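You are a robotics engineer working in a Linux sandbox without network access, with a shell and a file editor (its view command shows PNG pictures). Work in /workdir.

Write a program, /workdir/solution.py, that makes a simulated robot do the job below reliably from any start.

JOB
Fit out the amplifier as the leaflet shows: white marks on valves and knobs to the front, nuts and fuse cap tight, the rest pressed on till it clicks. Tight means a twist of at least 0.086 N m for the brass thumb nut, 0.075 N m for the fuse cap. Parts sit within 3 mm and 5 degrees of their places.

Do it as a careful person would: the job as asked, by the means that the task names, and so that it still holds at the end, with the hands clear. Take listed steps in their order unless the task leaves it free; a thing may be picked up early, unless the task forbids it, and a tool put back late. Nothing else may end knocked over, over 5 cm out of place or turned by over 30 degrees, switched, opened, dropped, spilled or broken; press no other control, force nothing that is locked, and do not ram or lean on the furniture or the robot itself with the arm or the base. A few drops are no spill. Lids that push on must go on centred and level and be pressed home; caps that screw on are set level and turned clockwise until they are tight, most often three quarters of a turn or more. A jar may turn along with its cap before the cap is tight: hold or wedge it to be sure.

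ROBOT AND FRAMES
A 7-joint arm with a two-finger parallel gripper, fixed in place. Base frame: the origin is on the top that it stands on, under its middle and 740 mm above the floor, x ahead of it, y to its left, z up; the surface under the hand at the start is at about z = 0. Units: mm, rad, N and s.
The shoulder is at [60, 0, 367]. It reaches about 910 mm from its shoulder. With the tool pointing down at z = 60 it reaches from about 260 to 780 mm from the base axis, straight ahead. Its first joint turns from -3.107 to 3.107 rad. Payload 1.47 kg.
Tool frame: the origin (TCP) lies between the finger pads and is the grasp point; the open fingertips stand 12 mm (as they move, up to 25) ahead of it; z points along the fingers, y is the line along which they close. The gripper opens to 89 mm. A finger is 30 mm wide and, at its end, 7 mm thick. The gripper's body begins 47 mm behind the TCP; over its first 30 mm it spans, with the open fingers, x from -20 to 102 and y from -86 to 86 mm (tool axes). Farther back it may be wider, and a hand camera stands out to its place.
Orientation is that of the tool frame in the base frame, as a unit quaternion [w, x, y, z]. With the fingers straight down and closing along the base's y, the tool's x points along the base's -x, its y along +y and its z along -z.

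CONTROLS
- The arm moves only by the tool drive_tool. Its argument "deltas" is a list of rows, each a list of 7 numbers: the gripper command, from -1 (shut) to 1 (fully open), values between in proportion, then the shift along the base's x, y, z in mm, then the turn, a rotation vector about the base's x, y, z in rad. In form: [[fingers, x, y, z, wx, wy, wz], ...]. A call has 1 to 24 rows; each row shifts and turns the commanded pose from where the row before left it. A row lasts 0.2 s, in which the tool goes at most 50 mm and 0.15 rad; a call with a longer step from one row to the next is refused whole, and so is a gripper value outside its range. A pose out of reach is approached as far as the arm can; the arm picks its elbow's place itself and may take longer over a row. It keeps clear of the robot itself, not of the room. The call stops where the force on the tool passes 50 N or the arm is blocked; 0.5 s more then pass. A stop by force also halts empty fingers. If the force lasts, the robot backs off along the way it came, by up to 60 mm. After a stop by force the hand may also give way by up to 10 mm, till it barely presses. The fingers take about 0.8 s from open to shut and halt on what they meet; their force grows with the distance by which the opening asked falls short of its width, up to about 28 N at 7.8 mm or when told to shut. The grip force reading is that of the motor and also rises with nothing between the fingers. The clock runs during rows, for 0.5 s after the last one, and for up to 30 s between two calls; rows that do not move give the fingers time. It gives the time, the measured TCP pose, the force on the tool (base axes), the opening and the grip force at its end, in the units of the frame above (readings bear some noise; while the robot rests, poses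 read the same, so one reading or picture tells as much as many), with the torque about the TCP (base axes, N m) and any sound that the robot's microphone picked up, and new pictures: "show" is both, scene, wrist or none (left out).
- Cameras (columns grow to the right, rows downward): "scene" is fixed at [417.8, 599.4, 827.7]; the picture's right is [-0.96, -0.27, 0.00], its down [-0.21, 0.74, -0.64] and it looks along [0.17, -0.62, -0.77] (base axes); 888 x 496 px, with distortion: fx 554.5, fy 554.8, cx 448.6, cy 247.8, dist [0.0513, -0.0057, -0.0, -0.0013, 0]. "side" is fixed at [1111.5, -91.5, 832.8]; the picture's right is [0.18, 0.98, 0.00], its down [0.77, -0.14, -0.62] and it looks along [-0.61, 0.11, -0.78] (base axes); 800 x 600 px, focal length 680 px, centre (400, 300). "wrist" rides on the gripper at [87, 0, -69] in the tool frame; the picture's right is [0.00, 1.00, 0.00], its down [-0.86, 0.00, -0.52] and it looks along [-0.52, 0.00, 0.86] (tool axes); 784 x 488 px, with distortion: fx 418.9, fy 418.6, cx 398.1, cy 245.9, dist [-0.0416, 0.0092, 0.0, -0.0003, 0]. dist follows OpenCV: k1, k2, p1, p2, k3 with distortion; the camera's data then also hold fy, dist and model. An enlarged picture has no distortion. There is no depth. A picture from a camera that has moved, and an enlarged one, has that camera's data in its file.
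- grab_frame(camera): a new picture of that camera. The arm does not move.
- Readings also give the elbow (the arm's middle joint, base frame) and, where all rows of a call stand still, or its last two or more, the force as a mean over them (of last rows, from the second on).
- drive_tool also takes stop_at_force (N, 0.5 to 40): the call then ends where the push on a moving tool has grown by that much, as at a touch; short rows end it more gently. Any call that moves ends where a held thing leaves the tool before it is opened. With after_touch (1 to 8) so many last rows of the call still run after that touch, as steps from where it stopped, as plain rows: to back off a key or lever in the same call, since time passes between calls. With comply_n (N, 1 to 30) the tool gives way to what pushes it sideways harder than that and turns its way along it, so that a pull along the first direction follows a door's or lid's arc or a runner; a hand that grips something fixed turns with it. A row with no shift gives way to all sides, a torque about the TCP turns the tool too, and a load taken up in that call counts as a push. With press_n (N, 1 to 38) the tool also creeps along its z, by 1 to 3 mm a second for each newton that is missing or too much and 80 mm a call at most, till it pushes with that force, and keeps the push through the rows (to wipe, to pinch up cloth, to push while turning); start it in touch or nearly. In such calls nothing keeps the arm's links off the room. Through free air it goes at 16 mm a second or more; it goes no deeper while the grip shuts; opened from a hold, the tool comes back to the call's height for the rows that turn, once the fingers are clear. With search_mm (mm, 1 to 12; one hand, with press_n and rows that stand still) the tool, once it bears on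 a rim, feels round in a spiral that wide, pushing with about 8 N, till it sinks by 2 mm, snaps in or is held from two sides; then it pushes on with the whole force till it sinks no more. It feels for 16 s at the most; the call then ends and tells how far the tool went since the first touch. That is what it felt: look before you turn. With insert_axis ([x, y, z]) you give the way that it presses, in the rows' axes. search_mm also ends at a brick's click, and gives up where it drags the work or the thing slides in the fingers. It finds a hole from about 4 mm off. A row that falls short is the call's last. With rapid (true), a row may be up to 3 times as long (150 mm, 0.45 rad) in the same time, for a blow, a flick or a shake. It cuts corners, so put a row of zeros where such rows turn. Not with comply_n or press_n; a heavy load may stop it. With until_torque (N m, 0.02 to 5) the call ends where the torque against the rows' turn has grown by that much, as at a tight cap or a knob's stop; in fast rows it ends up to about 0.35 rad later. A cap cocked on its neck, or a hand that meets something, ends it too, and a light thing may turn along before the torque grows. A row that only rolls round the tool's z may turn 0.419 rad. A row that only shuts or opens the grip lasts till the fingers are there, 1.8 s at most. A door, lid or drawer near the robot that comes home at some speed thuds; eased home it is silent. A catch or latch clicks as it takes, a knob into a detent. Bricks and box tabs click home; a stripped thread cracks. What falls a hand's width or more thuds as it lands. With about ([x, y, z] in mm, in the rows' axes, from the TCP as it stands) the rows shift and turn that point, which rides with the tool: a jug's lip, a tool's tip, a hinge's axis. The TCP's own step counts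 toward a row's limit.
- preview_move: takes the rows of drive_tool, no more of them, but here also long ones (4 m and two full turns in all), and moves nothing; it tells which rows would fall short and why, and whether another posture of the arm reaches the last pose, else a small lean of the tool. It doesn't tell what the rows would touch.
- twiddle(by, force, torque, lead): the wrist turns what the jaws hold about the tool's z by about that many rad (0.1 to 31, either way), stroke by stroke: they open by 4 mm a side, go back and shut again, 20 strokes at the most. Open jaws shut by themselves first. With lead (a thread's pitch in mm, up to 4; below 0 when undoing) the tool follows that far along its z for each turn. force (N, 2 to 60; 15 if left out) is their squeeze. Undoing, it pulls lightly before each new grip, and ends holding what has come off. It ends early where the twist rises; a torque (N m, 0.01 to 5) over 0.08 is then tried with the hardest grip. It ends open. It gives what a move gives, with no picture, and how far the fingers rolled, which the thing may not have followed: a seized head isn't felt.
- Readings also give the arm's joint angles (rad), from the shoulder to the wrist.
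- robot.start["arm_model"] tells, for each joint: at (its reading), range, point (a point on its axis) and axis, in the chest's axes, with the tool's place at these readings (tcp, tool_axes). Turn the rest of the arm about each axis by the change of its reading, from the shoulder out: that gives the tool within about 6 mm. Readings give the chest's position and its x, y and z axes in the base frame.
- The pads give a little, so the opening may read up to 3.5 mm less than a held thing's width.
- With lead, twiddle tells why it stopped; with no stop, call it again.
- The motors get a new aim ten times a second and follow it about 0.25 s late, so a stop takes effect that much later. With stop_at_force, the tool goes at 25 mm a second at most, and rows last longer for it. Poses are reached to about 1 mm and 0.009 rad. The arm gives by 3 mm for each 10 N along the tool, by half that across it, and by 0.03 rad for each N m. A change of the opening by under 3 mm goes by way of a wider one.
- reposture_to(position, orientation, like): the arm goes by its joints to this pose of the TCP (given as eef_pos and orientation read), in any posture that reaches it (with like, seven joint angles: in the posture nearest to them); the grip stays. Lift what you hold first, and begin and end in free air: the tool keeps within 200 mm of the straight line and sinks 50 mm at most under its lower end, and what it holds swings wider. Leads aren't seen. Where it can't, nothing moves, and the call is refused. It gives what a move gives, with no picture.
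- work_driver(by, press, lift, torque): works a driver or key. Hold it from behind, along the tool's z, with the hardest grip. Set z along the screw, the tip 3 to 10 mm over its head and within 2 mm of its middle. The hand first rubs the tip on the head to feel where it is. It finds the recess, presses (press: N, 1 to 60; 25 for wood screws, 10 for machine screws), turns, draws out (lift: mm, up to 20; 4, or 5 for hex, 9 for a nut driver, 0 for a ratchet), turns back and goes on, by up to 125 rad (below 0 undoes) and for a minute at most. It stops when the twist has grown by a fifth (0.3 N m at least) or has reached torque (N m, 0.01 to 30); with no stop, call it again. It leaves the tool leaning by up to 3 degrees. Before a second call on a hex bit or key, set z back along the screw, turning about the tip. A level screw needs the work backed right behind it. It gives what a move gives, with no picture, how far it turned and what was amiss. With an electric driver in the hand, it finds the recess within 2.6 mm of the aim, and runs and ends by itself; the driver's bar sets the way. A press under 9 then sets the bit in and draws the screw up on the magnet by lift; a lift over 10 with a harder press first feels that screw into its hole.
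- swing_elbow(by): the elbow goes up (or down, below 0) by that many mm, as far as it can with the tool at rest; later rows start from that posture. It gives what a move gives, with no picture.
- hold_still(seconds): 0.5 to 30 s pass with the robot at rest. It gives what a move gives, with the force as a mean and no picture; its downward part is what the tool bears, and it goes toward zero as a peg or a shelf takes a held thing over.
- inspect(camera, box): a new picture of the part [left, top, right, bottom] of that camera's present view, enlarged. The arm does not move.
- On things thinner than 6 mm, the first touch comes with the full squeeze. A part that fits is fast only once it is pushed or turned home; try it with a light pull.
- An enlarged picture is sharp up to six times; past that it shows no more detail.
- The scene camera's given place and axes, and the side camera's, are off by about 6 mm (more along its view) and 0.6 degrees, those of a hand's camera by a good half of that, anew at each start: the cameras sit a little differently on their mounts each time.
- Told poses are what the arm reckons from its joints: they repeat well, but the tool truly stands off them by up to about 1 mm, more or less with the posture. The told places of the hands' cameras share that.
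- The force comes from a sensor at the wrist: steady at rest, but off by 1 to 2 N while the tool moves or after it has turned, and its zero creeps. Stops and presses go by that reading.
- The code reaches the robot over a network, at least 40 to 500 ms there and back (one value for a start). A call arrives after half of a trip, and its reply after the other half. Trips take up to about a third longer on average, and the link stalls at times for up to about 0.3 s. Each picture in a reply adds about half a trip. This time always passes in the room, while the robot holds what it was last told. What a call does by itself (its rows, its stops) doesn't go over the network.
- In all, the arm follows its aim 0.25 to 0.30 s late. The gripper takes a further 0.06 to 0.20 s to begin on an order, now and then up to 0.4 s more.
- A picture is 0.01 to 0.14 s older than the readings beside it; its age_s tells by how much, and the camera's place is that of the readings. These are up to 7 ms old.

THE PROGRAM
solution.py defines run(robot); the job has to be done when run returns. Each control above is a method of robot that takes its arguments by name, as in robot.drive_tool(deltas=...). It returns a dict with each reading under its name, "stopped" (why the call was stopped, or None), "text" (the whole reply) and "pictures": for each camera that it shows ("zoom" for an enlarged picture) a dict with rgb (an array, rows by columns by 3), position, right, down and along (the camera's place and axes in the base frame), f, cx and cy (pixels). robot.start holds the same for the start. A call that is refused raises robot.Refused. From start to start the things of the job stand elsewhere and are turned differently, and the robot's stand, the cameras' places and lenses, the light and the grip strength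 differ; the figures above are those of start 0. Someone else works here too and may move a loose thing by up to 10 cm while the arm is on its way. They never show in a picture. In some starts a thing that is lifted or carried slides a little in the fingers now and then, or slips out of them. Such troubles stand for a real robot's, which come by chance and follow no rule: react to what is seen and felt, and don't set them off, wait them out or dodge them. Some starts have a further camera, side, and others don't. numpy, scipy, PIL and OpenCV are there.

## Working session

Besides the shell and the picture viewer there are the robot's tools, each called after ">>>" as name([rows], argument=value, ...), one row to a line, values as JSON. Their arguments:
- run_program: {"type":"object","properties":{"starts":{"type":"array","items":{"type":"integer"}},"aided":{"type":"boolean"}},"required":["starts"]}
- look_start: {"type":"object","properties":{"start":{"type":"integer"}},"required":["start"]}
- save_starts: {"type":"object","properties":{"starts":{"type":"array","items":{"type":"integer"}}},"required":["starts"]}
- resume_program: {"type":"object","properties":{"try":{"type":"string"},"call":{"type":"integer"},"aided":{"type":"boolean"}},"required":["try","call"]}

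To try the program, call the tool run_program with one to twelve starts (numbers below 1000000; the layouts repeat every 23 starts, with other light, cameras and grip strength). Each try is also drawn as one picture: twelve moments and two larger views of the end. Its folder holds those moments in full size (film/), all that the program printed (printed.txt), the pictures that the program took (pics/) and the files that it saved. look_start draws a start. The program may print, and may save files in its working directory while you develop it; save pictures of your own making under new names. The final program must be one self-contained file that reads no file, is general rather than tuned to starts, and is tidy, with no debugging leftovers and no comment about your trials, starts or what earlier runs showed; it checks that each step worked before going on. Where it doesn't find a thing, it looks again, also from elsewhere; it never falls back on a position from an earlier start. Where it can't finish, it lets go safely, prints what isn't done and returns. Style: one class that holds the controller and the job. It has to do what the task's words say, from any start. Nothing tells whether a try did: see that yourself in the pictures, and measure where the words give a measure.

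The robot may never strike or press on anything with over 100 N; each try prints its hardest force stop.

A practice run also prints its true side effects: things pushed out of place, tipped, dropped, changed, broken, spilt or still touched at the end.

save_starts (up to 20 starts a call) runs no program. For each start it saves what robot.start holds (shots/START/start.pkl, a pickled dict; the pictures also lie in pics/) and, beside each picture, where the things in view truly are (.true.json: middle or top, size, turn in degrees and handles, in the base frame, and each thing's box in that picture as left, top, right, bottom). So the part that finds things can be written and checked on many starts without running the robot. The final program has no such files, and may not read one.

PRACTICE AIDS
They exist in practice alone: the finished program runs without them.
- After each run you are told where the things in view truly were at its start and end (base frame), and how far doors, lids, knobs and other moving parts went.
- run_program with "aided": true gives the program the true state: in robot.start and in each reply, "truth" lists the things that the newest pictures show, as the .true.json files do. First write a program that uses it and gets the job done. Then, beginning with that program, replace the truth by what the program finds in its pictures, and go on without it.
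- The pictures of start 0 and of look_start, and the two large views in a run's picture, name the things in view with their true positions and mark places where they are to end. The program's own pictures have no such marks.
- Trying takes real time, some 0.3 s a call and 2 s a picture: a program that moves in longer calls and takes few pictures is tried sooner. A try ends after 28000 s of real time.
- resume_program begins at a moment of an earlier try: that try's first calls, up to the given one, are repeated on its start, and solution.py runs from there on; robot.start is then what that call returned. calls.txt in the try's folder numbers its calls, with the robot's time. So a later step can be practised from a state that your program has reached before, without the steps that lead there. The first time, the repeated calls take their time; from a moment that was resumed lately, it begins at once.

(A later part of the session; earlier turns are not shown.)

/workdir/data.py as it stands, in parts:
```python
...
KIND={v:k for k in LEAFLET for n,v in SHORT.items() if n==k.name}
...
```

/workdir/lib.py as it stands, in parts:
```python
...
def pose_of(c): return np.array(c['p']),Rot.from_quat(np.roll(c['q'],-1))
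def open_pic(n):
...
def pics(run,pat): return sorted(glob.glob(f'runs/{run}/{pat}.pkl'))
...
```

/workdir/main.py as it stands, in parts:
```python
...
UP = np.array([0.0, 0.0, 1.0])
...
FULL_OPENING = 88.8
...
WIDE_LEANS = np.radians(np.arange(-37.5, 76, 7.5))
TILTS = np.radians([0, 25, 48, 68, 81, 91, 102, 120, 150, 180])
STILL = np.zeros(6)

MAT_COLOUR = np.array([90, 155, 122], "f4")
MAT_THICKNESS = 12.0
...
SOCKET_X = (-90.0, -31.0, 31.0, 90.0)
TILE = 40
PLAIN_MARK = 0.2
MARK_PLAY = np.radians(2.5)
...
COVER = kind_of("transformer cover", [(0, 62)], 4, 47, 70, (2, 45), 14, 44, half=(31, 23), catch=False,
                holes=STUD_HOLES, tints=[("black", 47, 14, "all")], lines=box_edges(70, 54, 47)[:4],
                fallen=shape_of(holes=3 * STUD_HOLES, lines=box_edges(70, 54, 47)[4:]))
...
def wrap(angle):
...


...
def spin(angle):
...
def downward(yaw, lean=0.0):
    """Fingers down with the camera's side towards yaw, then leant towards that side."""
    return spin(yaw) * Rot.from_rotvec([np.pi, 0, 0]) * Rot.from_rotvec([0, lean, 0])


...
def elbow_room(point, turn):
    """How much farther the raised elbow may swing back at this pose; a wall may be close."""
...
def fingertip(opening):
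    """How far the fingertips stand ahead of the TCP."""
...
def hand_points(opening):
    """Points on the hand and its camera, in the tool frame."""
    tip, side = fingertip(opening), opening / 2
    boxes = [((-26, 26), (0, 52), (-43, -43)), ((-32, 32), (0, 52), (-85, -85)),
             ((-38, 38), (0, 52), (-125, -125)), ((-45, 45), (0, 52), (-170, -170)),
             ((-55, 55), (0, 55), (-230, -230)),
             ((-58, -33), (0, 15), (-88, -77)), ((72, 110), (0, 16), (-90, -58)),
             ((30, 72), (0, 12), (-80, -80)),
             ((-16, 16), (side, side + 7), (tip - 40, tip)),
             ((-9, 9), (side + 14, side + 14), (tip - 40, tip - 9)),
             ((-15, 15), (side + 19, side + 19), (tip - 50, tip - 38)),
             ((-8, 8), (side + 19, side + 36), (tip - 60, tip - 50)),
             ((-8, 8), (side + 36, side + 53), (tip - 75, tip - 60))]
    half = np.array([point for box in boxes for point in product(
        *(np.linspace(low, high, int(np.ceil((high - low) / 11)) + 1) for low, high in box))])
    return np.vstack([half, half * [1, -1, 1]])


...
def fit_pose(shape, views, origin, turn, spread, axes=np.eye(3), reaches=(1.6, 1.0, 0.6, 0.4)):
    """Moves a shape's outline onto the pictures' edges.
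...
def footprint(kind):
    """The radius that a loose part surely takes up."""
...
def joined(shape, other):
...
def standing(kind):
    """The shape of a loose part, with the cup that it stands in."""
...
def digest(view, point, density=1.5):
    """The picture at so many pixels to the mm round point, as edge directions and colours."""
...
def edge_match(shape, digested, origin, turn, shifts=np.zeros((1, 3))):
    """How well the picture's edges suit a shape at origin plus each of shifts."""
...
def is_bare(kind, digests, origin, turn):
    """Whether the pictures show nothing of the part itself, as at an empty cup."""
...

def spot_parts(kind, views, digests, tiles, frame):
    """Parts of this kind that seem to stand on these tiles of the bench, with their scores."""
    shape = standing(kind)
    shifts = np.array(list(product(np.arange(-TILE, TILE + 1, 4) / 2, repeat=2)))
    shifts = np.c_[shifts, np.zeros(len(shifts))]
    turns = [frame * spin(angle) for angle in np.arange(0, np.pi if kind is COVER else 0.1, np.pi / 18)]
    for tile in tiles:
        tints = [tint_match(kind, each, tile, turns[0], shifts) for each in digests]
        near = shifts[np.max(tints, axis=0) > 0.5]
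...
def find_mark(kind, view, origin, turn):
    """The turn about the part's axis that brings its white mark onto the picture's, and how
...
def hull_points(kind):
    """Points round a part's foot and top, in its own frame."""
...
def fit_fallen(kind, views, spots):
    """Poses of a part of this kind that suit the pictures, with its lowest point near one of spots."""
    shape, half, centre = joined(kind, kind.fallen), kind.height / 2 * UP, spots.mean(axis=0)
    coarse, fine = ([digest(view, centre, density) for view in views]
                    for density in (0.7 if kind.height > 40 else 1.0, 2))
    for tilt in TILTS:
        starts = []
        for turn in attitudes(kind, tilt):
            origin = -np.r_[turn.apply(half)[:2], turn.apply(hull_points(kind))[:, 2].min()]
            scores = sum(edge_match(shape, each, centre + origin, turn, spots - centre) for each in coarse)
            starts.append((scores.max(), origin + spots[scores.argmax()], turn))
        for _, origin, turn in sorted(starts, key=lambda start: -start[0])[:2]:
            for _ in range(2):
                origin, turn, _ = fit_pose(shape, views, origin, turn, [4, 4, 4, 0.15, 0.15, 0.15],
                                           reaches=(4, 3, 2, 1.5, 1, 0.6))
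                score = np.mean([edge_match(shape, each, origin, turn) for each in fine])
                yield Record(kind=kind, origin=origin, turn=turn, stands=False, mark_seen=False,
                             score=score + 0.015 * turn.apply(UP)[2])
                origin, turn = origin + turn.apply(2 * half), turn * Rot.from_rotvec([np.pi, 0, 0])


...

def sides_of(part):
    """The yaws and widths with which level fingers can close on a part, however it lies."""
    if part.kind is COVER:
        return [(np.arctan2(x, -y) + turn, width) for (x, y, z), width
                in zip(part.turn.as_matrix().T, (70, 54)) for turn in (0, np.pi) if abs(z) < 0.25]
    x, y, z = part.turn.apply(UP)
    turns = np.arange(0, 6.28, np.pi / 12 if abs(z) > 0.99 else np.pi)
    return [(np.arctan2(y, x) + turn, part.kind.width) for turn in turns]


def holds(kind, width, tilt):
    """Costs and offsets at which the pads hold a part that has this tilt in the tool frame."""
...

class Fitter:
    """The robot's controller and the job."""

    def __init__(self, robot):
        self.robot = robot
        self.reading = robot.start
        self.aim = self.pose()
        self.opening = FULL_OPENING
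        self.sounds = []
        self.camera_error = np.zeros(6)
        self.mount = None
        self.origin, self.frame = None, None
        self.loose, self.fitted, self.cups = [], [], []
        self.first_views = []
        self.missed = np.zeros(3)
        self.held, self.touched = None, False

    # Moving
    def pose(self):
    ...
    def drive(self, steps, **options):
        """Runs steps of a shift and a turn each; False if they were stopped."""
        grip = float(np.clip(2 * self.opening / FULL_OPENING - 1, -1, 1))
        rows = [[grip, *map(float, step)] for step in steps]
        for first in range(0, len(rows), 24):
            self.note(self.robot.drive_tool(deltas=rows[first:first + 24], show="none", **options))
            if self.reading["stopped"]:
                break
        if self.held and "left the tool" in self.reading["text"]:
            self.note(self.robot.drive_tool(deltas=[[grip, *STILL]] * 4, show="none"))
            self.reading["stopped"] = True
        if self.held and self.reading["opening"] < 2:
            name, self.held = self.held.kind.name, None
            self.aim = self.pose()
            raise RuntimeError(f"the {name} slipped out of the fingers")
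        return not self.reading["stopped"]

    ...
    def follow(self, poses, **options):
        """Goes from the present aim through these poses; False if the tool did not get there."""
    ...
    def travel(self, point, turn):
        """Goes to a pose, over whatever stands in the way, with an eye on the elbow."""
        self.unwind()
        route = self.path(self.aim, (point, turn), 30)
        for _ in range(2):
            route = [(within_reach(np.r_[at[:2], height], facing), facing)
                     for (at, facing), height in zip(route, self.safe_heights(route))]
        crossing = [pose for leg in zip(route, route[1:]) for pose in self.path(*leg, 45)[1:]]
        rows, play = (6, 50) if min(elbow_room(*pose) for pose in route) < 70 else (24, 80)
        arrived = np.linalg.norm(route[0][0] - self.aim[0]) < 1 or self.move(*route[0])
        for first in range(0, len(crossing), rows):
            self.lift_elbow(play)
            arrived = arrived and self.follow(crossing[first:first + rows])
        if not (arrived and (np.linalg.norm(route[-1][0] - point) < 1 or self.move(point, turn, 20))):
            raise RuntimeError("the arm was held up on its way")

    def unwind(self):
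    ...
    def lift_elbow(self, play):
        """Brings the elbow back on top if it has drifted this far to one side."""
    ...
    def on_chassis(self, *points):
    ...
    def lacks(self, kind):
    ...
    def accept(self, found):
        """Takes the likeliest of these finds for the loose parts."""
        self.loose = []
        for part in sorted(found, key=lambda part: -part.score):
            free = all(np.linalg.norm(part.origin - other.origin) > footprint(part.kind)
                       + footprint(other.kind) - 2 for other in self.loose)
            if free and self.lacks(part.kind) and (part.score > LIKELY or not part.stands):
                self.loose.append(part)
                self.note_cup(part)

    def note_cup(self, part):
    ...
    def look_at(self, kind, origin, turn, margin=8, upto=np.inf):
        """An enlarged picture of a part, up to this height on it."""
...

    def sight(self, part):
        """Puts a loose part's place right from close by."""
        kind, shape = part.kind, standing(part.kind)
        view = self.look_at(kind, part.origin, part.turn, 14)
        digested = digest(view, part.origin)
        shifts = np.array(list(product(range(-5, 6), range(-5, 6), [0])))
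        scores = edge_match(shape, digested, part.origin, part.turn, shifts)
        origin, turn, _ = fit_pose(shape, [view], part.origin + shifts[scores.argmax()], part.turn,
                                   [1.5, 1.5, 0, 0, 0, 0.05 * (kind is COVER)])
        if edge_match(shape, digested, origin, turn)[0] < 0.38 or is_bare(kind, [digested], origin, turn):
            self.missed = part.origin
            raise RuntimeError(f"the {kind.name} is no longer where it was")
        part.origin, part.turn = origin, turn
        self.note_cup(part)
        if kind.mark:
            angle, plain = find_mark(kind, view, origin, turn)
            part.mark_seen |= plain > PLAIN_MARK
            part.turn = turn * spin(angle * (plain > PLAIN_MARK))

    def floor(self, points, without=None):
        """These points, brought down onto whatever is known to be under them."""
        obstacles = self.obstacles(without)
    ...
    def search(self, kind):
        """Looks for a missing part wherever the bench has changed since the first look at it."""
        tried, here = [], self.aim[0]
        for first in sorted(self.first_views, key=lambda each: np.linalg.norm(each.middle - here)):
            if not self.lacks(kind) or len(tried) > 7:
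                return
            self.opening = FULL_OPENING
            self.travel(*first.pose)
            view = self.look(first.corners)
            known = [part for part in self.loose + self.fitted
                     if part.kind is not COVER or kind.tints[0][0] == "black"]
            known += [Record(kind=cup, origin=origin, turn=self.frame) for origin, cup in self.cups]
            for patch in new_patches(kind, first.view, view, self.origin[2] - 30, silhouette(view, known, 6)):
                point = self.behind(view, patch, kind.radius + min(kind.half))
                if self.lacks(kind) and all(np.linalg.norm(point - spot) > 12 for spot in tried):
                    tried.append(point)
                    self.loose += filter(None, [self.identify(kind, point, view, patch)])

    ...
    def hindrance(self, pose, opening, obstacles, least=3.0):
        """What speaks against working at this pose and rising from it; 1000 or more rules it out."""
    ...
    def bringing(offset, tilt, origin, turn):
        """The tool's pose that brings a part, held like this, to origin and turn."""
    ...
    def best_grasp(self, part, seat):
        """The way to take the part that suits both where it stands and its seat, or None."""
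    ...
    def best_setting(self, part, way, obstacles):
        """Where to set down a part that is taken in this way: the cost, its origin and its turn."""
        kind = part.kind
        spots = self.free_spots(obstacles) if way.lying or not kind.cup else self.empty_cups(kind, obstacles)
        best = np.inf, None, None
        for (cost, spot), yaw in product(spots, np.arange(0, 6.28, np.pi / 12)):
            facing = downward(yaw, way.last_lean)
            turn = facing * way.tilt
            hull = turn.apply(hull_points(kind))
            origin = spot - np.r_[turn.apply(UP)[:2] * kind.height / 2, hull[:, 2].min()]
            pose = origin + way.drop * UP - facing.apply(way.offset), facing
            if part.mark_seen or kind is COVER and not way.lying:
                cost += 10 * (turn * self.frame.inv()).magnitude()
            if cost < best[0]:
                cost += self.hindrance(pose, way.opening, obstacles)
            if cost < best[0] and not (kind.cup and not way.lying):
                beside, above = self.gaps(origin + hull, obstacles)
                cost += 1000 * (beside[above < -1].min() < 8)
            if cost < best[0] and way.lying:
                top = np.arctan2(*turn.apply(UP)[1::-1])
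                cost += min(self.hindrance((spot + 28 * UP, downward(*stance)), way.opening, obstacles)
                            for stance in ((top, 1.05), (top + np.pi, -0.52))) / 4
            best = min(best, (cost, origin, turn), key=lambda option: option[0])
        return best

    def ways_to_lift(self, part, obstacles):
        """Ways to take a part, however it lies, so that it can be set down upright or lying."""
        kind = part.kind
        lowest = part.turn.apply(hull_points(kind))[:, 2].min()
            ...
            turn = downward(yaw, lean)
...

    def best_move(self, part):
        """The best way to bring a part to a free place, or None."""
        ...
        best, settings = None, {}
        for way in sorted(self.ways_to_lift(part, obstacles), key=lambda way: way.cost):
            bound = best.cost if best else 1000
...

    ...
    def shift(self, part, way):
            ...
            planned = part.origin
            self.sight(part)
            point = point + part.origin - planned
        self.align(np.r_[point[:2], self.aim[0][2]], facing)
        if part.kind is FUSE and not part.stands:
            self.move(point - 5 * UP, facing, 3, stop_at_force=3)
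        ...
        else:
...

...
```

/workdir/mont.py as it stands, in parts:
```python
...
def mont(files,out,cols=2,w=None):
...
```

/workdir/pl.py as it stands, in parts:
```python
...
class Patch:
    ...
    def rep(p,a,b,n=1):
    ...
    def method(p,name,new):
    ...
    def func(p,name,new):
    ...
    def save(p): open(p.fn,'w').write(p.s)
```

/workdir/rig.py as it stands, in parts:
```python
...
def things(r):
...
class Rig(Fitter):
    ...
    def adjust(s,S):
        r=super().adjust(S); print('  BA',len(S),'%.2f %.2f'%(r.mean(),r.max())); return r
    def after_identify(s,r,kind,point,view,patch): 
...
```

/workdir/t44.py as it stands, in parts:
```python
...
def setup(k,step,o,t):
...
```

```bash
cd /workdir; sed -n 1,60p runs/029_start13/log.txt | cut -c1-220; ls runs/029_start13/*.pkl | tail -32 | xargs -n1 basename | tr '\n' ' '; cat lib.py | head -40; cat mont.py
```

```text
{'sv': 0.24, 'lv': 0.14, 'sk': 0.14, 'cov': 0.89}
  BA 29 1.03 24.10
  BA 28 0.20 0.39
[20 t28] cal [5.15 2.42 3.56] [-0.19 -0.22  0.04] [500.87 -14.93  60.74] 45.01
      # 21 t 30.1 out of reach, approached as far as the arm can: row 1
      # 26 t 38.3 out of reach, approached as far as the arm can: row 1
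      # 29 t 42.3 out of reach, approached as far as the arm can: row 1
[48 t76] survey 16 min 0.52 missing [] 
[48 t76] == transformer cover [-0. 62.  0.]
   grasp [-200.33   83.64  -50.  ] turn 3.1 yaw 48 lean 0 cost 20
   hold [ 0.55  0.33 32.84] tilt [-89.87   0.5    0.18] op 70.0 fit [ 0.    0.56  0.57 -0.06 -0.02  0.04] true-est [ 0.87 -0.19 -1.14] yaw -0.2
   DROP transformer cover at [-0.4  61.58 79.32]
Trouble: the transformer cover slipped out of the fingers.
   TROUBLE [62 t106] at [ -0.06  62.39 152.06]
[79 t138] identify cov [-71.83  64.69  36.  ] 2733 (array([-48.91,  59.79,  40.3 ]), 'axis', array([ 0.96,  0.11, -0.26]), '0.63') ('true', array([-48.92,  60.07,  41.26]), 74)
[79 t138] survey 16 min 0.62 missing [] cov(-71,57 0.63)
[79 t138] == transformer cover [-0. 62.  0.]
[79 t138] shift cov [-48.91  59.79  40.3 ] yaw 142 lean 38 -> 68 to [ 336.   -100.    -49.99] lying False drop 0 cost 109 off [-17.42   0.    26.91]
   hold [-17.09   0.    27.56] tilt [179.94 -67.62   0.26] op 54.0 fit [ 0.    0.56  0.57 -0.06 -0.02  0.04] true-est [-0.8  -0.06 -0.6 ] yaw 0.5
   hold [-17.08  -0.5   27.51] tilt [179.71 -67.    -0.03] op 54.0 fit [ 0.    0.6   0.58 -1.51  1.13 -8.21] true-est [-0.73  0.19  0.16] yaw -0.2
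   hold [-17.26  -0.3   27.26] tilt [179.78 -67.15   0.06] op 54.0 fit [  0.     0.56   0.66  -1.74  -0.2  -11.9 ] true-est [-0.37  0.77 -0.13] yaw -0.2
   lower 2.4 xy [-0.11  1.06] [0.0, 0.1, 0.6]
[104 t222] reposture 2.236 0.035
   grasp [340.27 -99.38 -49.99] turn -59.9 yaw -15 lean 0 cost 22
   hold [-0.15 -0.07 33.12] tilt [-89.99   0.1    0.  ] op 70.0 fit [ 0.    0.47  0.44  0.9  -0.23 -5.34] true-est [ 3.9  -0.4  -1.12] yaw -0.0
   hold [-0.03 -0.02 33.38] tilt [-89.97   0.07  -0.01] op 70.0 fit [ 0.    0.45  0.43  2.25  0.37 -3.43] true-est [ 3.39  0.09 -0.88] yaw -0.1
   hold [-0.18 -0.11 33.31] tilt [-90.03   0.06   0.06] op 70.0 fit [ 0.    0.4   0.46 -5.24 -0.06 -3.22] true-est [ 3.38  0.27 -1.91] yaw -0.2
   hold [-0.16  0.05 33.35] tilt [-90.02   0.01   0.12] op 70.0 fit [ 0.    0.47  0.42  2.09 -0.16 -1.82] true-est [ 3.7  -0.69 -1.95] yaw -0.0
   lower 54.9 xy [ 0.73 -0.4 ] [-0.3, 0.3, 0.5]
Trouble: the transformer cover does not go into its seat.
   TROUBLE [124 t250] at [-0.77 61.55 88.26]
   hold [ 0.05  0.03 33.45] tilt [-89.96  -0.02   0.11] op 70.0 fit [ 0.    0.45  0.45  0.85 -0.14 -4.7 ] true-est [ 3.28  0.29 -1.96] yaw 0.0
   hold [-0.06  0.2  33.09] tilt [-89.96   0.29   0.15] op 70.0 fit [ 0.    0.47  0.49 -0.15 -0.01  0.19] true-est [ 3.13 -0.24 -1.61] yaw -0.1
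   hold [ 0.02  0.06 33.28] tilt [-89.96   0.33   0.15] op 70.0 fit [ 0.    0.54  0.54  0.1  -0.01 -0.07] true-est [ 3.15  0.19 -1.7 ] yaw -0.1
   lower 0.2 xy [ 0.01 -0.51] [0.1, -0.6, 0.2]
[133 t263] == transformer cover [-0. 62.  0.]
   grasp [ 336.84 -101.07  -49.99] turn -60.1 yaw 165 lean 0 cost 20
   hold [ 0.05  0.57 33.27] tilt [90.02  0.28 -0.26] op 70.0 fit [ 0.    0.52  0.57  2.83 -0.67 -4.43] true-est [ 3.62 -0.45 -0.98] yaw 0.1
   hold [ 0.16  0.42 33.18] tilt [90.04  0.2  -0.3 ] op 70.0 fit [ 0.    0.45  0.48  2.34  0.58 -3.04] true-est [ 3.76 -0.06 -1.19] yaw -0.2
   hold [ 0.24  0.21 33.2 ] tilt [89.99  0.26 -0.28] op 70.0 fit [ 0.    0.44  0.42  0.71 -0.21 -4.88] true-est [ 4.02 -0.3  -1.89] yaw 0.2
   hold [ 0.5   0.14 33.18] tilt [89.98  0.27 -0.26] op 70.0 fit [ 0.    0.46  0.43  0.91 -0.15 -4.61] true-est [ 3.57  0.22 -2.02] yaw -0.2
   lower 54.8 xy [-0.09  0.21] [-0.2, 0.3, 0.7]
Trouble: the transformer cover does not go into its seat.
   TROUBLE [156 t297] at [ 0.22 62.11 87.96]
   hold [ 0.44  0.34 33.01] tilt [90.02  0.48 -0.24] op 70.0 fit [ 0.    0.51  0.43  0.73 -0.41 -4.55] true-est [ 3.29 -0.41 -1.74] yaw -0.1
   hold [ 0.5   0.39 32.82] tilt [90.05  0.4  -0.23] op 70.0 fit [ 0.    0.51  0.46  2.26 -0.14 -3.62] true-est [ 4.15 -0.49 -1.48] yaw 0.1
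   hold [ 0.4   0.26 32.99] tilt [90.1   0.35 -0.27] op 70.0 fit [ 0.    0.48  0.48  0.7  -0.15 -4.7 ] true-est [ 4.03 -1.21 -1.9 ] yaw 0.1
   lower 0.3 xy [-0.05 -0.34] [-0.2, -0.5, 0.2]
[165 t311] == transformer cover [-0. 62.  0.]
   grasp [ 337.67 -100.53  -49.99] turn -60.0 yaw -15 lean 0 cost 20
   hold [ 0.31 -0.45 32.46] tilt [-89.83   0.22   0.15] op 70.0 fit [ 0.    0.44  0.43  2.54  0.49 -3.24] true-est [ 4.26  0.33 -1.99] yaw -0.0
   hold [ 0.37  0.1  32.73] tilt [-89.79   0.34   0.22] op 70.0 fit [ 0.    0.45  0.43  1.84 -0.54 -0.86] true-est [ 3.08 -0.62 -1.35] yaw 0.0
   hold [ 0.53  0.08 32.7 ] tilt [-89.75   0.38   0.2 ] op 70.0 fit [0.   0.48 0.48 0.06 0.   0.  ] true-est [ 3.    0.05 -2.02] yaw 0.1
   hold [ 0.78  0.25 32.66] tilt [-89.72   0.41   0.23] op 70.0 fit [ 0.    0.46  0.43  2.66 -0.34 -4.67] true-est [ 3.58 -0.4  -1.87] yaw 0.5
   lower 54.9 xy [ 0.57 -0.22] [0.5, -0.3, 0.6]
Trouble: the transformer cover does not go into its seat.
GIVEN UP transformer cover
Stopped: cover.
Not done: brass thumb nut, brass thumb nut, capacitor, capacitor, small valve, small valve, large valve, large valve, valve guard, valve guard, fuse, fuse cap, lamp lens, large knob, small knob
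real 557 wall 28 fitted 1
023_cov_scan.pkl 024_cov_scan.pkl 025_cov_search.pkl 026_cov_identify.pkl 027_cov_identify.pkl 028_cov_identify.pkl 029_cov_measure_hold.pkl 030_cov_measure_hold.pkl 031_cov_sight.pkl 032_cov_sight.pkl 033_cov_measure_hold.pkl 034_cov_measure_hold.pkl 035_cov_measure_hold.pkl 036_cov_measure_hold.pkl 037_cov_measure_hold.pkl 038_cov_measure_hold.pkl 039_cov_measure_hold.pkl 040_cov_sight.pkl 041_cov_sight.pkl 042_cov_measure_hold.pkl 043_cov_measure_hold.pkl 044_cov_measure_hold.pkl 045_cov_measure_hold.pkl 046_cov_measure_hold.pkl 047_cov_measure_hold.pkl 048_cov_measure_hold.pkl 049_cov_sight.pkl 050_cov_sight.pkl 051_cov_measure_hold.pkl 052_cov_measure_hold.pkl 053_cov_measure_hold.pkl 054_cov_measure_hold.pkl from data import *
def pose_of(c): return np.array(c['p']),Rot.from_quat(np.roll(c['q'],-1))
def open_pic(n):
    c=load(n); f=Fitter(R0); f.camera_error=c['error']; f.origin=c['origin']; f.frame=c['frame']; f.mount=c['mount']; return c,f,f.view_of(c)
def pics(run,pat): return sorted(glob.glob(f'runs/{run}/{pat}.pkl'))
def sheet(names,out='view/a.png',cols=3,w=520):
    ims=[]
    for n in names:
        im=load(n)['rgb'][:,:,::-1].copy(); im=cv2.resize(im,(w,int(w*im.shape[0]/im.shape[1])),interpolation=cv2.INTER_AREA); cv2.putText(im,n[5:-4],(4,16),0,.5,(0,255,255),1,cv2.LINE_AA); ims.append(im)
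    mont(ims,out,cols)
import sys,cv2,numpy as np,glob
def mont(files,out,cols=2,w=None):
    I=[cv2.imread(f) if isinstance(f,str) else f for f in files]
    if w: I=[cv2.resize(i,(w,int(i.shape[0]*w/i.shape[1])),interpolation=cv2.INTER_AREA) for i in I]
    h=max(i.shape[0] for i in I); W=max(i.shape[1] for i in I)
    J=[]
    for i,f in zip(I,files):
        j=np.zeros((h,W,3),np.uint8); j[:i.shape[0],:i.shape[1]]=i
        if isinstance(f,str): cv2.putText(j,f.split('/')[-1][:-4],(4,16),0,0.55,(0,255,255),1,cv2.LINE_AA)
        J.append(j)
    while len(J)%cols: J.append(J[0]*0)
    cv2.imwrite(out,np.vstack([np.hstack(J[k:k+cols]) for k in range(0,len(J),cols)]))
if __name__=='__main__':
    mont(sys.argv[4:],sys.argv[1],int(sys.argv[2]),int(sys.argv[3]) or None)
```

```bash
cd /workdir; cat data.py; cat > t46.py <<'E'
from lib import *
ims=[]
for n in ['016','017','031','032','033','036']:
    g=pics('029_start13',n+'_*')
    if not g: continue
    c,f,v=open_pic(g[0])
    im=(255*(v.rgb/255.)**0.6).astype(np.uint8)[:,:,::-1].copy()
    cv2.putText(im,g[0][5:-4],(4,16),0,.5,(0,255,255),1,cv2.LINE_AA); ims.append(im)
mont(ims,'view/a.png',3,600)
E
python3 t46.py; ls runs/029_start13/*.pkl | head -24 | xargs -n1 basename | tr '\n' ' '
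```

```text
from rig import *
from mont import mont
import glob,json
class R0: start=pickle.load(open('shots/0/start.pkl','rb')); Refused=Exception
NOM=dict(cov=[(-200,90,3)],nut=[(-285,95,0),(-340,95,0)],cap=[(200,95,0),(275,95,0)],sv=[(-190,5,35),(190,5,-50)],lv=[(-262,5,-21),(262,5,30)],gu=[(-345,0,0),(345,0,0)],fu=[(-190,-100,0)],fc=[(-255,-100,0)],le=[(-320,-100,0)],lk=[(200,-100,40)],sk=[(275,-100,-25)])
KIND={v:k for k in LEAFLET for n,v in SHORT.items() if n==k.name}
def calibrated(run,pat='*_cal.pkl',fix=True):
    f=Fitter(R0); S=[]
    for n in sorted(glob.glob(f'runs/{run}/{pat}')):
        c=load(n); f.origin=np.array([500.4,-15.2,61.]); f.frame=spin(np.radians(135)); f.mount=c.get('mount'); S+=f.sight_sockets(f.view_of(c))
    def misses(v):
        return np.r_[np.array([on_plane(f.remount(w,v[:6]),p,v[8]+SOCKET_TOP)-v[6:9]-f.frame.apply([x,0,0]) for w,x,p in S])[:,:2].ravel(),v[:3]*.05,v[3:6]*30]
    r=least_squares(misses,np.r_[np.zeros(6),f.origin],x_scale="jac",loss="soft_l1",f_scale=.2); print("res",np.sort(abs(r.fun))[-4:]); f.camera_error=r.x[:6]; f.origin=r.x[6:]
    return f
def nominal(f,k,i):
    x,y,a=NOM[k][i]; return Record(kind=KIND[k],origin=f.on_chassis([x,y-7,-50]),turn=spin(np.radians(135+a)))
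def overlay(v,shape,origin,turn,im=None,col=(0,0,255),r=20):
    im=v.rgb[:,:,::-1].copy() if im is None else im
    for u in project(v,outline(shape,v.position,origin,turn)[0]): cv2.circle(im,(int(u[0]*16),int(u[1]*16)),r,col,-1,cv2.LINE_AA,4)
    return im
def crop(v,im,part,size=480,m=8):
    k=part.kind; rr=k.radius+k.half[0]+m; u=project(v,np.array([part.origin+rr*level(a)+z*UP for a in np.arange(8)*np.pi/4 for z in(0,k.height)]))
    c=(u.min(0)+u.max(0))/2; h=(u.max(0)-u.min(0)).max()/2; s=size/2/h
    return lambda P:(project(v,P)-c)*s+size/2, cv2.warpAffine(im,np.array([[s,0,size/2-s*c[0]],[0,s,size/2-s*c[1]]]),(size,size),flags=cv2.INTER_CUBIC)
def shown(v,part,shape=None,size=480):
    pr,im=crop(v,v.rgb[:,:,::-1].copy(),part,size)
    for u in pr(outline(shape or part.kind,v.position,part.origin,part.turn)[0]): cv2.circle(im,(int(u[0]*16),int(u[1]*16)),18,(0,255,255),-1,cv2.LINE_AA,4)
    return im
001_x_find_chassis.pkl 002_x_calibrate.pkl 003_x_calibrate.pkl 004_x_calibrate.pkl 005_x_calibrate.pkl 006_x_calibrate.pkl 007_x_calibrate.pkl 008_x_calibrate.pkl 009_x_calibrate.pkl 010_x_x.pkl 011_x_x.pkl 012_x_x.pkl 013_x_scan.pkl 014_x_scan.pkl 015_x_scan.pkl 016_x_scan.pkl 017_x_scan.pkl 018_x_scan.pkl 019_cov_sight.pkl 020_cov_sight.pkl 021_cov_measure_hold.pkl 022_cov_scan.pkl 023_cov_scan.pkl 024_cov_scan.pkl 
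```

View /workdir/view/a.png

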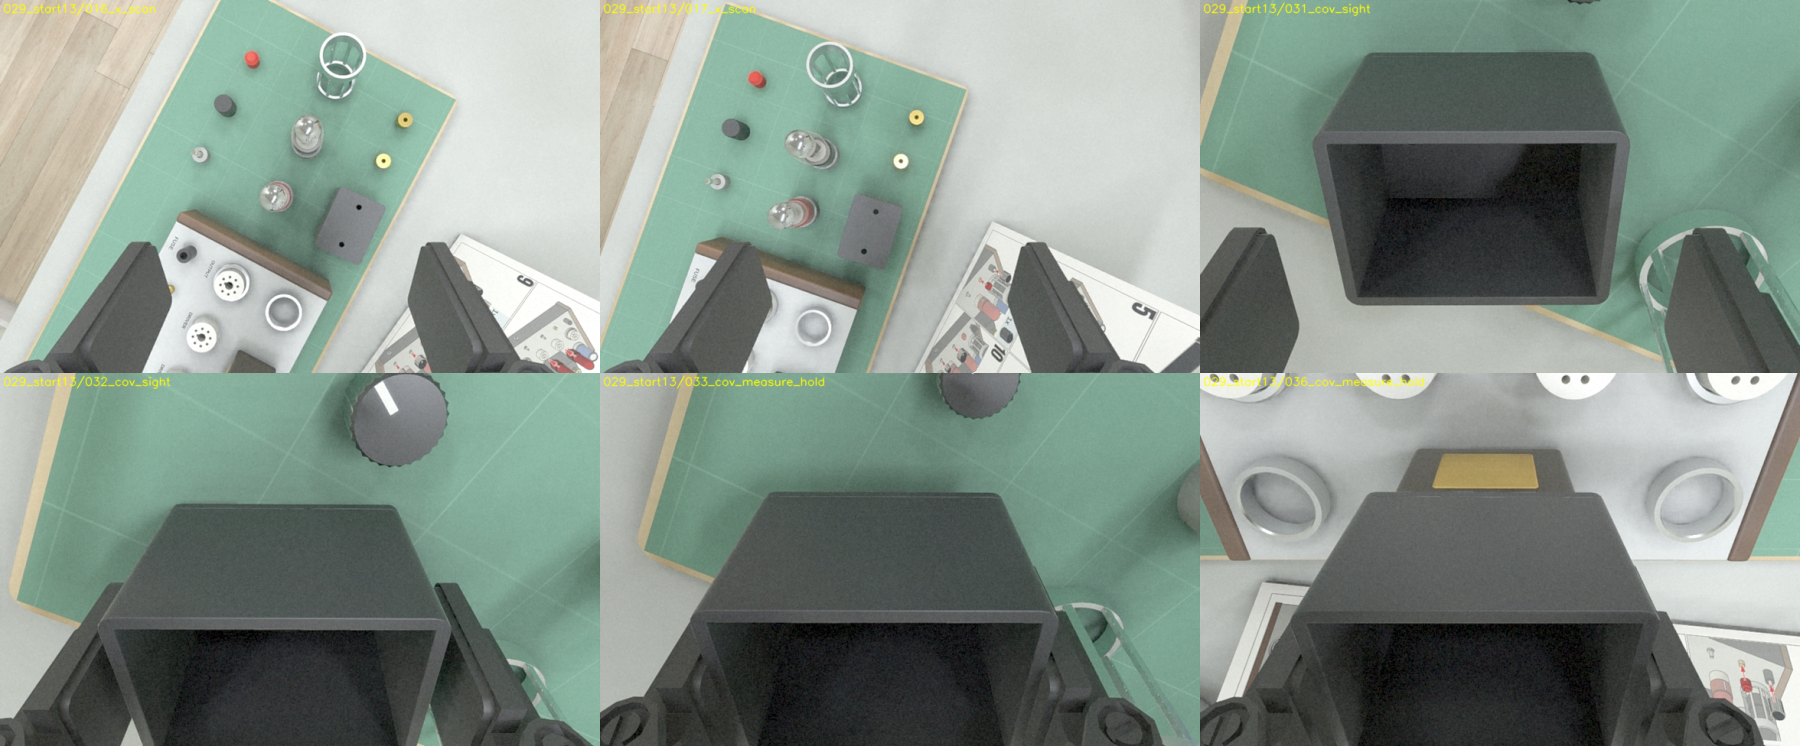

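```bash
cd /workdir; cat > t47.py <<'E'
from lib import *
import sys,collections
FLIP=Rot.from_rotvec([np.pi,0,0])
def both(kind,view,origin,turn):
    shape=joined(kind,kind.fallen); d=digest(view,origin,2.5); out=[]
    shifts=np.array(list(product(range(-6,7),range(-6,7),[0])))
    for o,t in((origin,turn),(origin+kind.height*UP,turn*FLIP)):
        sc=edge_match(shape,d,o,t,shifts)
        o,t,sh=fit_pose(shape,[view],o+shifts[sc.argmax()],t,[1.5,1.5,0,0,0,0.05*(kind is COVER)])
        out+=[edge_match(shape,d,o,t)[0],sh]
    return np.array(out)
R=collections.defaultdict(list)
for n in sorted(glob.glob('runs/029_start*/*_sight.pkl')+glob.glob('runs/028_start*/*_sight.pkl')):
    k=n.split('_')[-2]
    if k in('sv','lv','fu'): continue
    c,f,v=open_pic(n); kind=KIND[k]
    T=[t for t in things(c) if NAMES.get(t['name']) is kind]
    if not T: continue
    P,Rt=pose_of(c); t=min(T,key=lambda t:np.linalg.norm((np.array(t['centre'])-P)[:2]))
    if np.linalg.norm((np.array(t['centre'])-P)[:2])>40: continue
    o=np.array([*t['centre'][:2],f.origin[2]-50]); r=both(kind,v,o,spin(np.radians(t['yaw'])))
    R[k].append((r[2]-r[0],r[3]-r[1],n[5:-4],t.get('tilt')))
for k,L in R.items():
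    L.sort(reverse=True); print(k,len(L),'median %.2f %.2f'%tuple(np.median([l[:2] for l in L],0)))
    for l in L[:8 if k in('cov','le') else 3]: print('    %.2f %.2f'%l[:2],*l[2:])
E
python3 t47.py
```

```text
cov 39 median -0.06 0.09
    0.29 0.16 029_start13/041_cov_sight 180
    0.29 0.09 029_start13/032_cov_sight 180
    0.28 0.28 029_start13/049_cov_sight 180
    0.28 0.26 029_start13/031_cov_sight 180
    0.24 0.29 029_start13/040_cov_sight 180
    0.22 0.17 029_start13/050_cov_sight 180
    0.13 0.13 028_start26/118_cov_sight 168
    0.13 0.12 028_start26/181_cov_sight 168
nut 39 median -0.25 -0.44
    -0.21 -0.49 029_start26/037_nut_sight 0
    -0.21 -0.48 028_start2/025_nut_sight 0
    -0.21 -0.51 029_start26/025_nut_sight 0
cap 36 median -0.15 -0.37
    -0.10 -0.38 029_start26/050_cap_sight 0
    -0.11 -0.36 029_start23/057_cap_sight 0
    -0.11 -0.44 029_start26/051_cap_sight 0
gu 46 median -0.08 -0.23
    0.04 0.04 028_start3/127_gu_sight 24
    0.04 0.05 028_start3/135_gu_sight 24
    0.04 0.00 028_start3/143_gu_sight 24
fc 10 median -0.14 -0.15
    -0.12 0.00 029_start5/116_fc_sight 0
    -0.12 -0.14 029_start7/157_fc_sight 0
    -0.12 -0.17 029_start4/236_fc_sight 0
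le 16 median -0.16 -0.30
    0.14 0.21 029_start4/249_le_sight 180
    0.14 0.26 029_start4/260_le_sight 180
    0.13 0.34 029_start4/256_le_sight 180
    0.13 0.25 029_start4/257_le_sight 180
    0.13 0.22 029_start4/259_le_sight 180
    0.12 0.30 029_start4/248_le_sight 180
    -0.13 -0.35 029_start5/131_le_sight 0
    -0.15 -0.40 029_start7/163_le_sight 0
lk 19 median -0.03 -0.06
    0.02 0.05 029_start4/278_lk_sight 0
    0.01 -0.05 029_start5/151_lk_sight 0
    -0.02 -0.02 029_start5/152_lk_sight 0
sk 16 median -0.05 -0.07
    -0.02 -0.04 029_start23/190_sk_sight 0
    -0.02 -0.05 029_start7/361_sk_sight 0
    -0.02 -0.02 029_start4/286_sk_sight 0
```

```bash
cd /workdir; cat t44.py; cat t33.py | head -30; cat t45.py
```

```text
from t37 import *
import t33
order=[SHORT[k.name] for k in LEAFLET for _ in k.seats]
def fallen_cases():
    last=None
    for j,g in enumerate(cases()):
        k=g[0].split('_')[-2]; step=order.index(k)+(k==last and order.count(k)>1); last=k
        if not os.path.exists('view/P%02d.pkl'%j): continue
        o,t,s=max(pickle.load(open('view/P%02d.pkl'%j,'rb')),key=lambda e:e[2])
        yield j,k,step,o,t
def setup(k,step,o,t):
    f=t33.world(step); f=f[0] if isinstance(f,tuple) else f
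    kind=KIND[k]; x,y=kind.seats[step-order.index(k)]; seat=f.on_chassis([x,y,kind.rest])
    f.cups=[(nominal(f,q,i).origin,KIND[q].cup) for q,i in [('sv',0),('sv',1),('lv',0),('lv',1),('fu',0)]]
    for p in f.loose: p.stands=True; p.mark_seen=False
    p=min([p for p in f.loose if p.kind is kind],key=lambda p:np.linalg.norm(p.origin-seat)); p.origin,p.turn,p.stands=o,t,False
    return f,p,seat
if __name__=='__main__':
  for j,k,step,o,t in fallen_cases():
    if j%2!=int(sys.argv[1]): continue
    f,p,seat=setup(k,step,o,t); t0=time.time(); w=f.best_move(p)
    print(j,k,f.frame.inv().apply(middle_of(p)-f.origin).round(),f.frame.inv().apply(t.apply(UP)).round(1),w and ('cost %.0f'%w.cost,w.lying),'%.0fs'%(time.time()-t0),flush=True)
from lib import *
import sys
def world(step):
    f=Fitter(R0); f.origin=np.array([500.4,-15.2,62.]); f.frame=spin(np.radians(135))
    order=[('cov',0),('nut',0),('nut',1),('cap',0),('cap',1),('sv',0),('sv',1),('lv',0),('lv',1),('gu',0),('gu',1),('fu',0),('fc',0),('le',0),('lk',0),('sk',0)]
    for j,(k,i) in enumerate(order):
        p=nominal(f,k,i); p.mark_seen=True; seat=f.on_chassis([*p.kind.seats[i],p.kind.rest])
        if j<step:
            f.fitted.append(Record(kind=p.kind,origin=seat,turn=f.frame))
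            if p.kind.cup: f.cups.append((p.origin,p.kind.cup))
        else: f.loose.append(p)
        if j==step: target,goal=p,seat
    return f,target,goal,order[step]
def moved(f,part,rng):
    ob=f.obstacles(part)[2:]
    while True:
        o=part.origin+rng.uniform(30,100)*level(np.float64(rng.uniform(0,7))); l=f.frame.inv().apply(o-f.origin)
        turn=spin(rng.uniform(-.6,.6))*part.turn
        if abs(l[0])>385-part.kind.radius or abs(l[1]+7)>135-part.kind.radius: continue
        b,a=f.gaps(o+turn.apply(hull_points(part.kind)[:17]),ob)
        if b.min()>6: part.origin,part.turn=o,turn; return l
if __name__=='__main__':
    rng=np.random.default_rng(0)
    for step in [0,1,2,3,4,9,10,12,13,14,15]:
        bad=[]
        for n in range(12):
            f,p,seat,k=world(step); l=moved(f,p,rng)
            try: f.best_grasp(p,seat)
            except RuntimeError: bad.append(l[:2].round().astype(int).tolist())
        print(k,len(bad),bad,flush=True)
from t44 import *
C=[c for c in fallen_cases() if c[0] in (9,20,22,30,41)]
f0=setup('sv',5,np.zeros(3),spin(0))[0]
t=Rot.from_euler('ZXZ',[np.radians(135+180),np.radians(94),0]); C.append((99,'sv',5,f0.on_chassis([-151.3,47.2,-34.7])-41*t.apply(UP),t))
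rng=np.random.default_rng(0)
for k,step in [('sv',5),('sv',6),('lv',7),('lv',8),('gu',9),('gu',10),('cap',3),('fu',11)]:
  for y in (-30,30):
    K=KIND[k]; t=Rot.from_euler('ZXZ',[np.radians(135+180*rng.integers(2)),np.radians(90),0]); sd=-1 if step in(5,7,9,11) else 1
    C.append((y,k,step,f0.on_chassis([sd*(129+K.radius),y,-50+K.radius])-K.height/2*t.apply(UP),t))
for j,k,step,o,t in C[int(sys.argv[1])::2]:
    f,p,seat=setup(k,step,o,t); hull=o+t.apply(hull_points(p.kind)); p.origin[2]+=max(0,f.floor(hull,p)[:,2].min()-hull[:,2].min()); t0=time.time()
    w=f.best_move(p); u=None if w else f.best_push(p)
    print(j,k,step,w and ('cost %.0f'%w.cost,w.lying),u and f.frame.inv().apply(u[1]).round(),'%.0fs'%(time.time()-t0))
```

```bash
cd /workdir; cp main.py src/main_v5b.py; cat > p3.py <<'E'
from pl import *
p=Patch()
# elbow and wrist
p.rep('''((-55, 55), (0, 55), (-230, -230)),
''','''((-55, 55), (0, 55), (-230, -230)), ((-55, 55), (0, 55), (-310, -310)),
''')
p.rep('''        rows, play = (6, 50) if min(elbow_room(*pose) for pose in route) < 70 else (24, 80)
''','''        wary = any(elbow_room(*pose) < 70 or pose[1].apply(UP)[2] > -0.8 for pose in route)
        rows, play = (5, 50) if wary else (24, 80)
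''')
p.rep('''            arrived = arrived and self.follow(crossing[first:first + rows])
''','''            arrived = arrived and self.follow(crossing[first:first + rows])
        if wary:
            self.lift_elbow(play)
''')
# cups
p.rep('''                       + footprint(other.kind) - 2 for other in self.loose)
''','''                       + footprint(other.kind) - 2 for other in self.loose)
            free &= all(cup is part.kind.cup or np.linalg.norm(part.origin - origin) > cup.radius
                        for origin, cup in self.cups)
''')
p.rep('''if self.lacks(kind) and all(np.linalg.norm(point - spot) > 12 for spot in tried):''',
'''on_bench = self.frame.inv().apply(point - self.origin)[1] < LEAFLET_FOOT
                if on_bench and self.lacks(kind) and all(np.linalg.norm(point - spot) > 12 for spot in tried):''')
p.rep('''TILE = 40
''','''LEAFLET_FOOT = 180.0
TILE = 40
''')
p.rep('''STILL = np.zeros(6)
''','''STILL = np.zeros(6)
FLIP = Rot.from_rotvec([np.pi, 0, 0])
''')
p.rep('''spin(yaw) * Rot.from_rotvec([np.pi, 0, 0]) * Rot''','''spin(yaw) * FLIP * Rot''')
p.rep('''turn * Rot.from_rotvec([np.pi, 0, 0])
''','''turn * FLIP
''')
p.method('sight','''
    def sight(self, part):
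        """Puts a loose part's place right from close by."""
        kind = part.kind
        view = self.look_at(kind, part.origin, part.turn, 14)
        origin, turn, score = settle(kind, standing(kind), view, part.origin, part.turn)
        if score < 0.38 or is_bare(kind, [digest(view, origin)], origin, turn):
            self.missed = part.origin
            raise RuntimeError(f"the {kind.name} is no longer where it was")
        part.origin, part.turn = origin, turn
        self.note_cup(part)
        if kind.mark:
            angle, plain = find_mark(kind, view, origin, turn)
            part.mark_seen |= plain > PLAIN_MARK
            part.turn = turn * spin(angle * (plain > PLAIN_MARK))
        if kind in self.fallen and not kind.cup:
            shape = joined(kind, kind.fallen)
            upended = settle(kind, shape, view, origin + kind.height * UP, turn * FLIP, 2.5)
            if upended[2] > settle(kind, shape, view, origin, turn, 2.5)[2] + 0.08:
                part.origin, part.turn, part.stands = *upended[:2], False
''')
p.rep('''def spot_parts(''','''def settle(kind, shape, view, origin, turn, density=1.5):
    """Shifts a shape over the bench onto the picture; returns its origin, turn and score."""
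    digested = digest(view, origin, density)
    shifts = np.array(list(product(range(-5, 6), range(-5, 6), [0])))
    scores = edge_match(shape, digested, origin, turn, shifts)
    origin, turn, _ = fit_pose(shape, [view], origin + shifts[scores.argmax()], turn,
                               [1.5, 1.5, 0, 0, 0, 0.05 * (kind is COVER)])
    return origin, turn, edge_match(shape, digested, origin, turn)[0]


def spot_parts(''')
p.rep('''        self.held, self.touched = None, False
''','''        self.held, self.touched, self.fallen = None, False, []
''')
p.rep('''            name, self.held = self.held.kind.name, None
            self.aim = self.pose()
            raise RuntimeError(f"the {name} slipped out of the fingers")''','''            self.fallen.append(self.held.kind)
            self.held, self.aim = None, self.pose()
            raise RuntimeError(f"the {self.fallen[-1].name} slipped out of the fingers")''')
p.rep('''            self.sight(part)
            turned = (part.turn''','''            self.sight(part)
            if not part.stands:
                continue
            turned = (part.turn''')
# lying settings
p.rep('''            if cost < best[0] and way.lying:
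                top = np.arctan2(*turn.apply(UP)[1::-1])
                cost += min(self.hindrance((spot + 28 * UP, downward(*stance)), way.opening, obstacles)
                            for stance in ((top, 1.05), (top + np.pi, -0.52))) / 4
''','''            if cost < best[0] and way.lying:
                cost += min((each.cost + self.hindrance(self.bringing(each.offset, each.tilt, origin, turn),
                                                        each.opening, obstacles)
                             for each in rightings.values()), default=np.inf)
''')
p.rep('''        best = np.inf, None, None
        for (cost, spot), yaw''','''        laid = ways_to_lift(kind, np.zeros(3), downward(0, way.last_lean) * way.tilt) if way.lying else []
        rightings = {id(each.tilt): each for each in reversed(laid) if not each.lying}
        best = np.inf, None, None
        for (cost, spot), yaw''')
p.method('ways_to_lift','')
p.rep('''        for way in sorted(self.ways_to_lift(part, obstacles), key=lambda way: way.cost):''','''        for way in ways_to_lift(part.kind, part.origin, part.turn):''')
p.func('sides_of','''
def sides_of(kind, turn):
    """The yaws and widths with which level fingers can close on a part, however it lies."""
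    if kind is COVER:
        return [(np.arctan2(x, -y) + angle, width) for (x, y, z), width
                in zip(turn.as_matrix().T, (70, 54)) for angle in (0, np.pi) if abs(z) < 0.25]
    x, y, z = turn.apply(UP)
    angles = np.arange(0, 6.28, np.pi / 12 if abs(z) > 0.99 else np.pi)
    return [(np.arctan2(y, x) + angle, kind.width) for angle in angles]
''')
p.rep('''class Fitter:''','''def ways_to_lift(kind, origin, turn):
    """Ways to take a part, however it lies, and set it down upright or lying; the best first."""
    ways, lowest = [], turn.apply(hull_points(kind))[:, 2].min()
    for (yaw, width), lean, pitch in product(sides_of(kind, turn), WIDE_LEANS,
                                             (0, np.pi / 2, -np.pi / 2)):
        facing = downward(yaw, lean)
        tilt = facing.inv() * turn
        x, _, z = tilt.apply(UP)
        last_lean = wrap(pitch + np.arctan2(x, -z))
        if not WIDE_LEANS[0] - 0.01 < last_lean < WIDE_LEANS[-1] + 0.01:
            continue
        costs, offsets = holds(kind, width, tilt)
        tips = [[x, 0, fingertip(width)] for x in (-16, 16)]
        first, last = (np.min([tool.apply(tip - offsets)[:, 2] for tip in tips], axis=0)
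                       for tool in (facing, downward(0, last_lean)))
        last -= (downward(0, last_lean) * tilt).apply(hull_points(kind))[:, 2].min()
        cup = kind.cup.height if kind.cup and not pitch else 0
        drops = np.maximum(0, cup + 1.5 - last)
        costs += 6 * drops + 30 * (abs(lean) + abs(last_lean)) + 400 * bool(pitch)
        sound = np.flatnonzero((first > lowest + 1) & (drops < (cup - 6 if cup else 12)))
        sound = sound[costs[sound].argsort()]
        cells = np.round(facing.apply(offsets[sound]) / [9, 9, 3])
        ways += [Record(pose=(origin - facing.apply(offsets[i]), facing), offset=offsets[i], tilt=tilt,
                        width=width, opening=min(FULL_OPENING, max(width, 2 * kind.radius) + 10),
                        last_lean=last_lean, lying=bool(pitch), drop=drops[i], cost=costs[i])
                 for i in sound[np.unique(cells, axis=0, return_index=True)[1]]]
    return sorted(ways, key=lambda way: way.cost)


class Fitter:''')
p.save()
E
python3 p3.py; cat > t48.py <<'E'
from t44 import *
C=[]
f0=setup('sv',5,np.zeros(3),spin(0))[0]
for k,step in [('cov',0),('nut',1),('cap',3),('gu',9),('fc',12),('le',13),('lk',14),('sk',15)]:
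    K=KIND[k]
    for x,y in ((-180,40),(167,-120)):
        if k=='cov': x,y=(-200,83) if x<0 else (-77,64)
        z=-50 if abs(x)>130 else 0
        C.append(((x,y),k,step,f0.on_chassis([x,y,z+K.height]),f0.frame*FLIP))
for j,k,step,o,t in C[int(sys.argv[1])::2]:
    f,p,seat=setup(k,step,o,t); out=[]; t0=time.time()
    for i in range(4):
        if f.best_grasp(p,seat): out.append('OK'); break
        w=f.best_move(p)
        if not w: out.append('none'); break
        p.origin,p.turn,p.stands=w.origin,w.turn,not w.lying
        out.append('%s(%.0f,%.0f) c%.0f l%.0f>%.0f'%('L' if w.lying else 'U',*f.frame.inv().apply(w.origin-f.origin)[:2],w.cost,np.degrees(np.arccos(-w.pose[1].apply(UP)[2])),np.degrees(w.last_lean)))
    print(j,k,out,'%.0fs'%(time.time()-t0),flush=True)
E
(timeout 550 python3 t48.py 0 > o0.txt 2>&1 &  timeout 550 python3 t48.py 1 > o1.txt 2>&1; wait); cat o0.txt o1.txt
```

```text
(-200, 83) cov ['L(316,-112) c546 l22>67', 'U(336,-100) c100 l22>68', 'OK'] 7s
(-180, 40) nut ['L(329,-98) c784 l60>-30', 'U(336,-100) c201 l22>68', 'OK'] 2s
(-180, 40) cap ['L(319,-117) c597 l30>60', 'U(336,-100) c97 l15>75', 'OK'] 19s
(-180, 40) gu ['L(-346,119) c599 l60>-30', 'U(-336,82) c73 l15>75', 'OK'] 2s
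(-180, 40) fc ['L(342,-54) c592 l22>68', 'U(-336,82) c114 l22>67', 'OK'] 7s
(-180, 40) le ['L(340,-50) c691 l22>68', 'U(-336,82) c205 l22>67', 'OK'] 4s
(-180, 40) lk ['L(-339,92) c581 l60>-30', 'U(-336,82) c87 l23>67', 'OK'] 8s
(-180, 40) sk ['L(229,-108) c627 l22>68', 'U(224,-100) c130 l22>67', 'OK'] 5s
(-77, 64) cov ['L(316,-112) c534 l53>-38', 'U(336,-100) c100 l22>67', 'OK'] 8s
(167, -120) nut ['L(329,-98) c737 l60>-30', 'U(336,-100) c201 l22>67', 'OK'] 2s
(167, -120) cap ['L(319,-117) c569 l52>-38', 'U(336,-100) c97 l15>75', 'OK'] 22s
(167, -120) gu ['L(-346,119) c565 l60>-30', 'U(-336,82) c73 l15>75', 'OK'] 2s
(167, -120) fc ['L(342,-54) c593 l22>67', 'U(-336,82) c114 l22>68', 'OK'] 8s
(167, -120) le ['L(340,-50) c691 l23>67', 'U(-336,82) c205 l22>68', 'OK'] 4s
(167, -120) lk ['L(-339,92) c542 l68>-22', 'U(-336,82) c87 l22>67', 'OK'] 9s
(167, -120) sk ['L(229,-108) c589 l75>-15', 'U(224,-100) c129 l22>67', 'OK'] 10s
```

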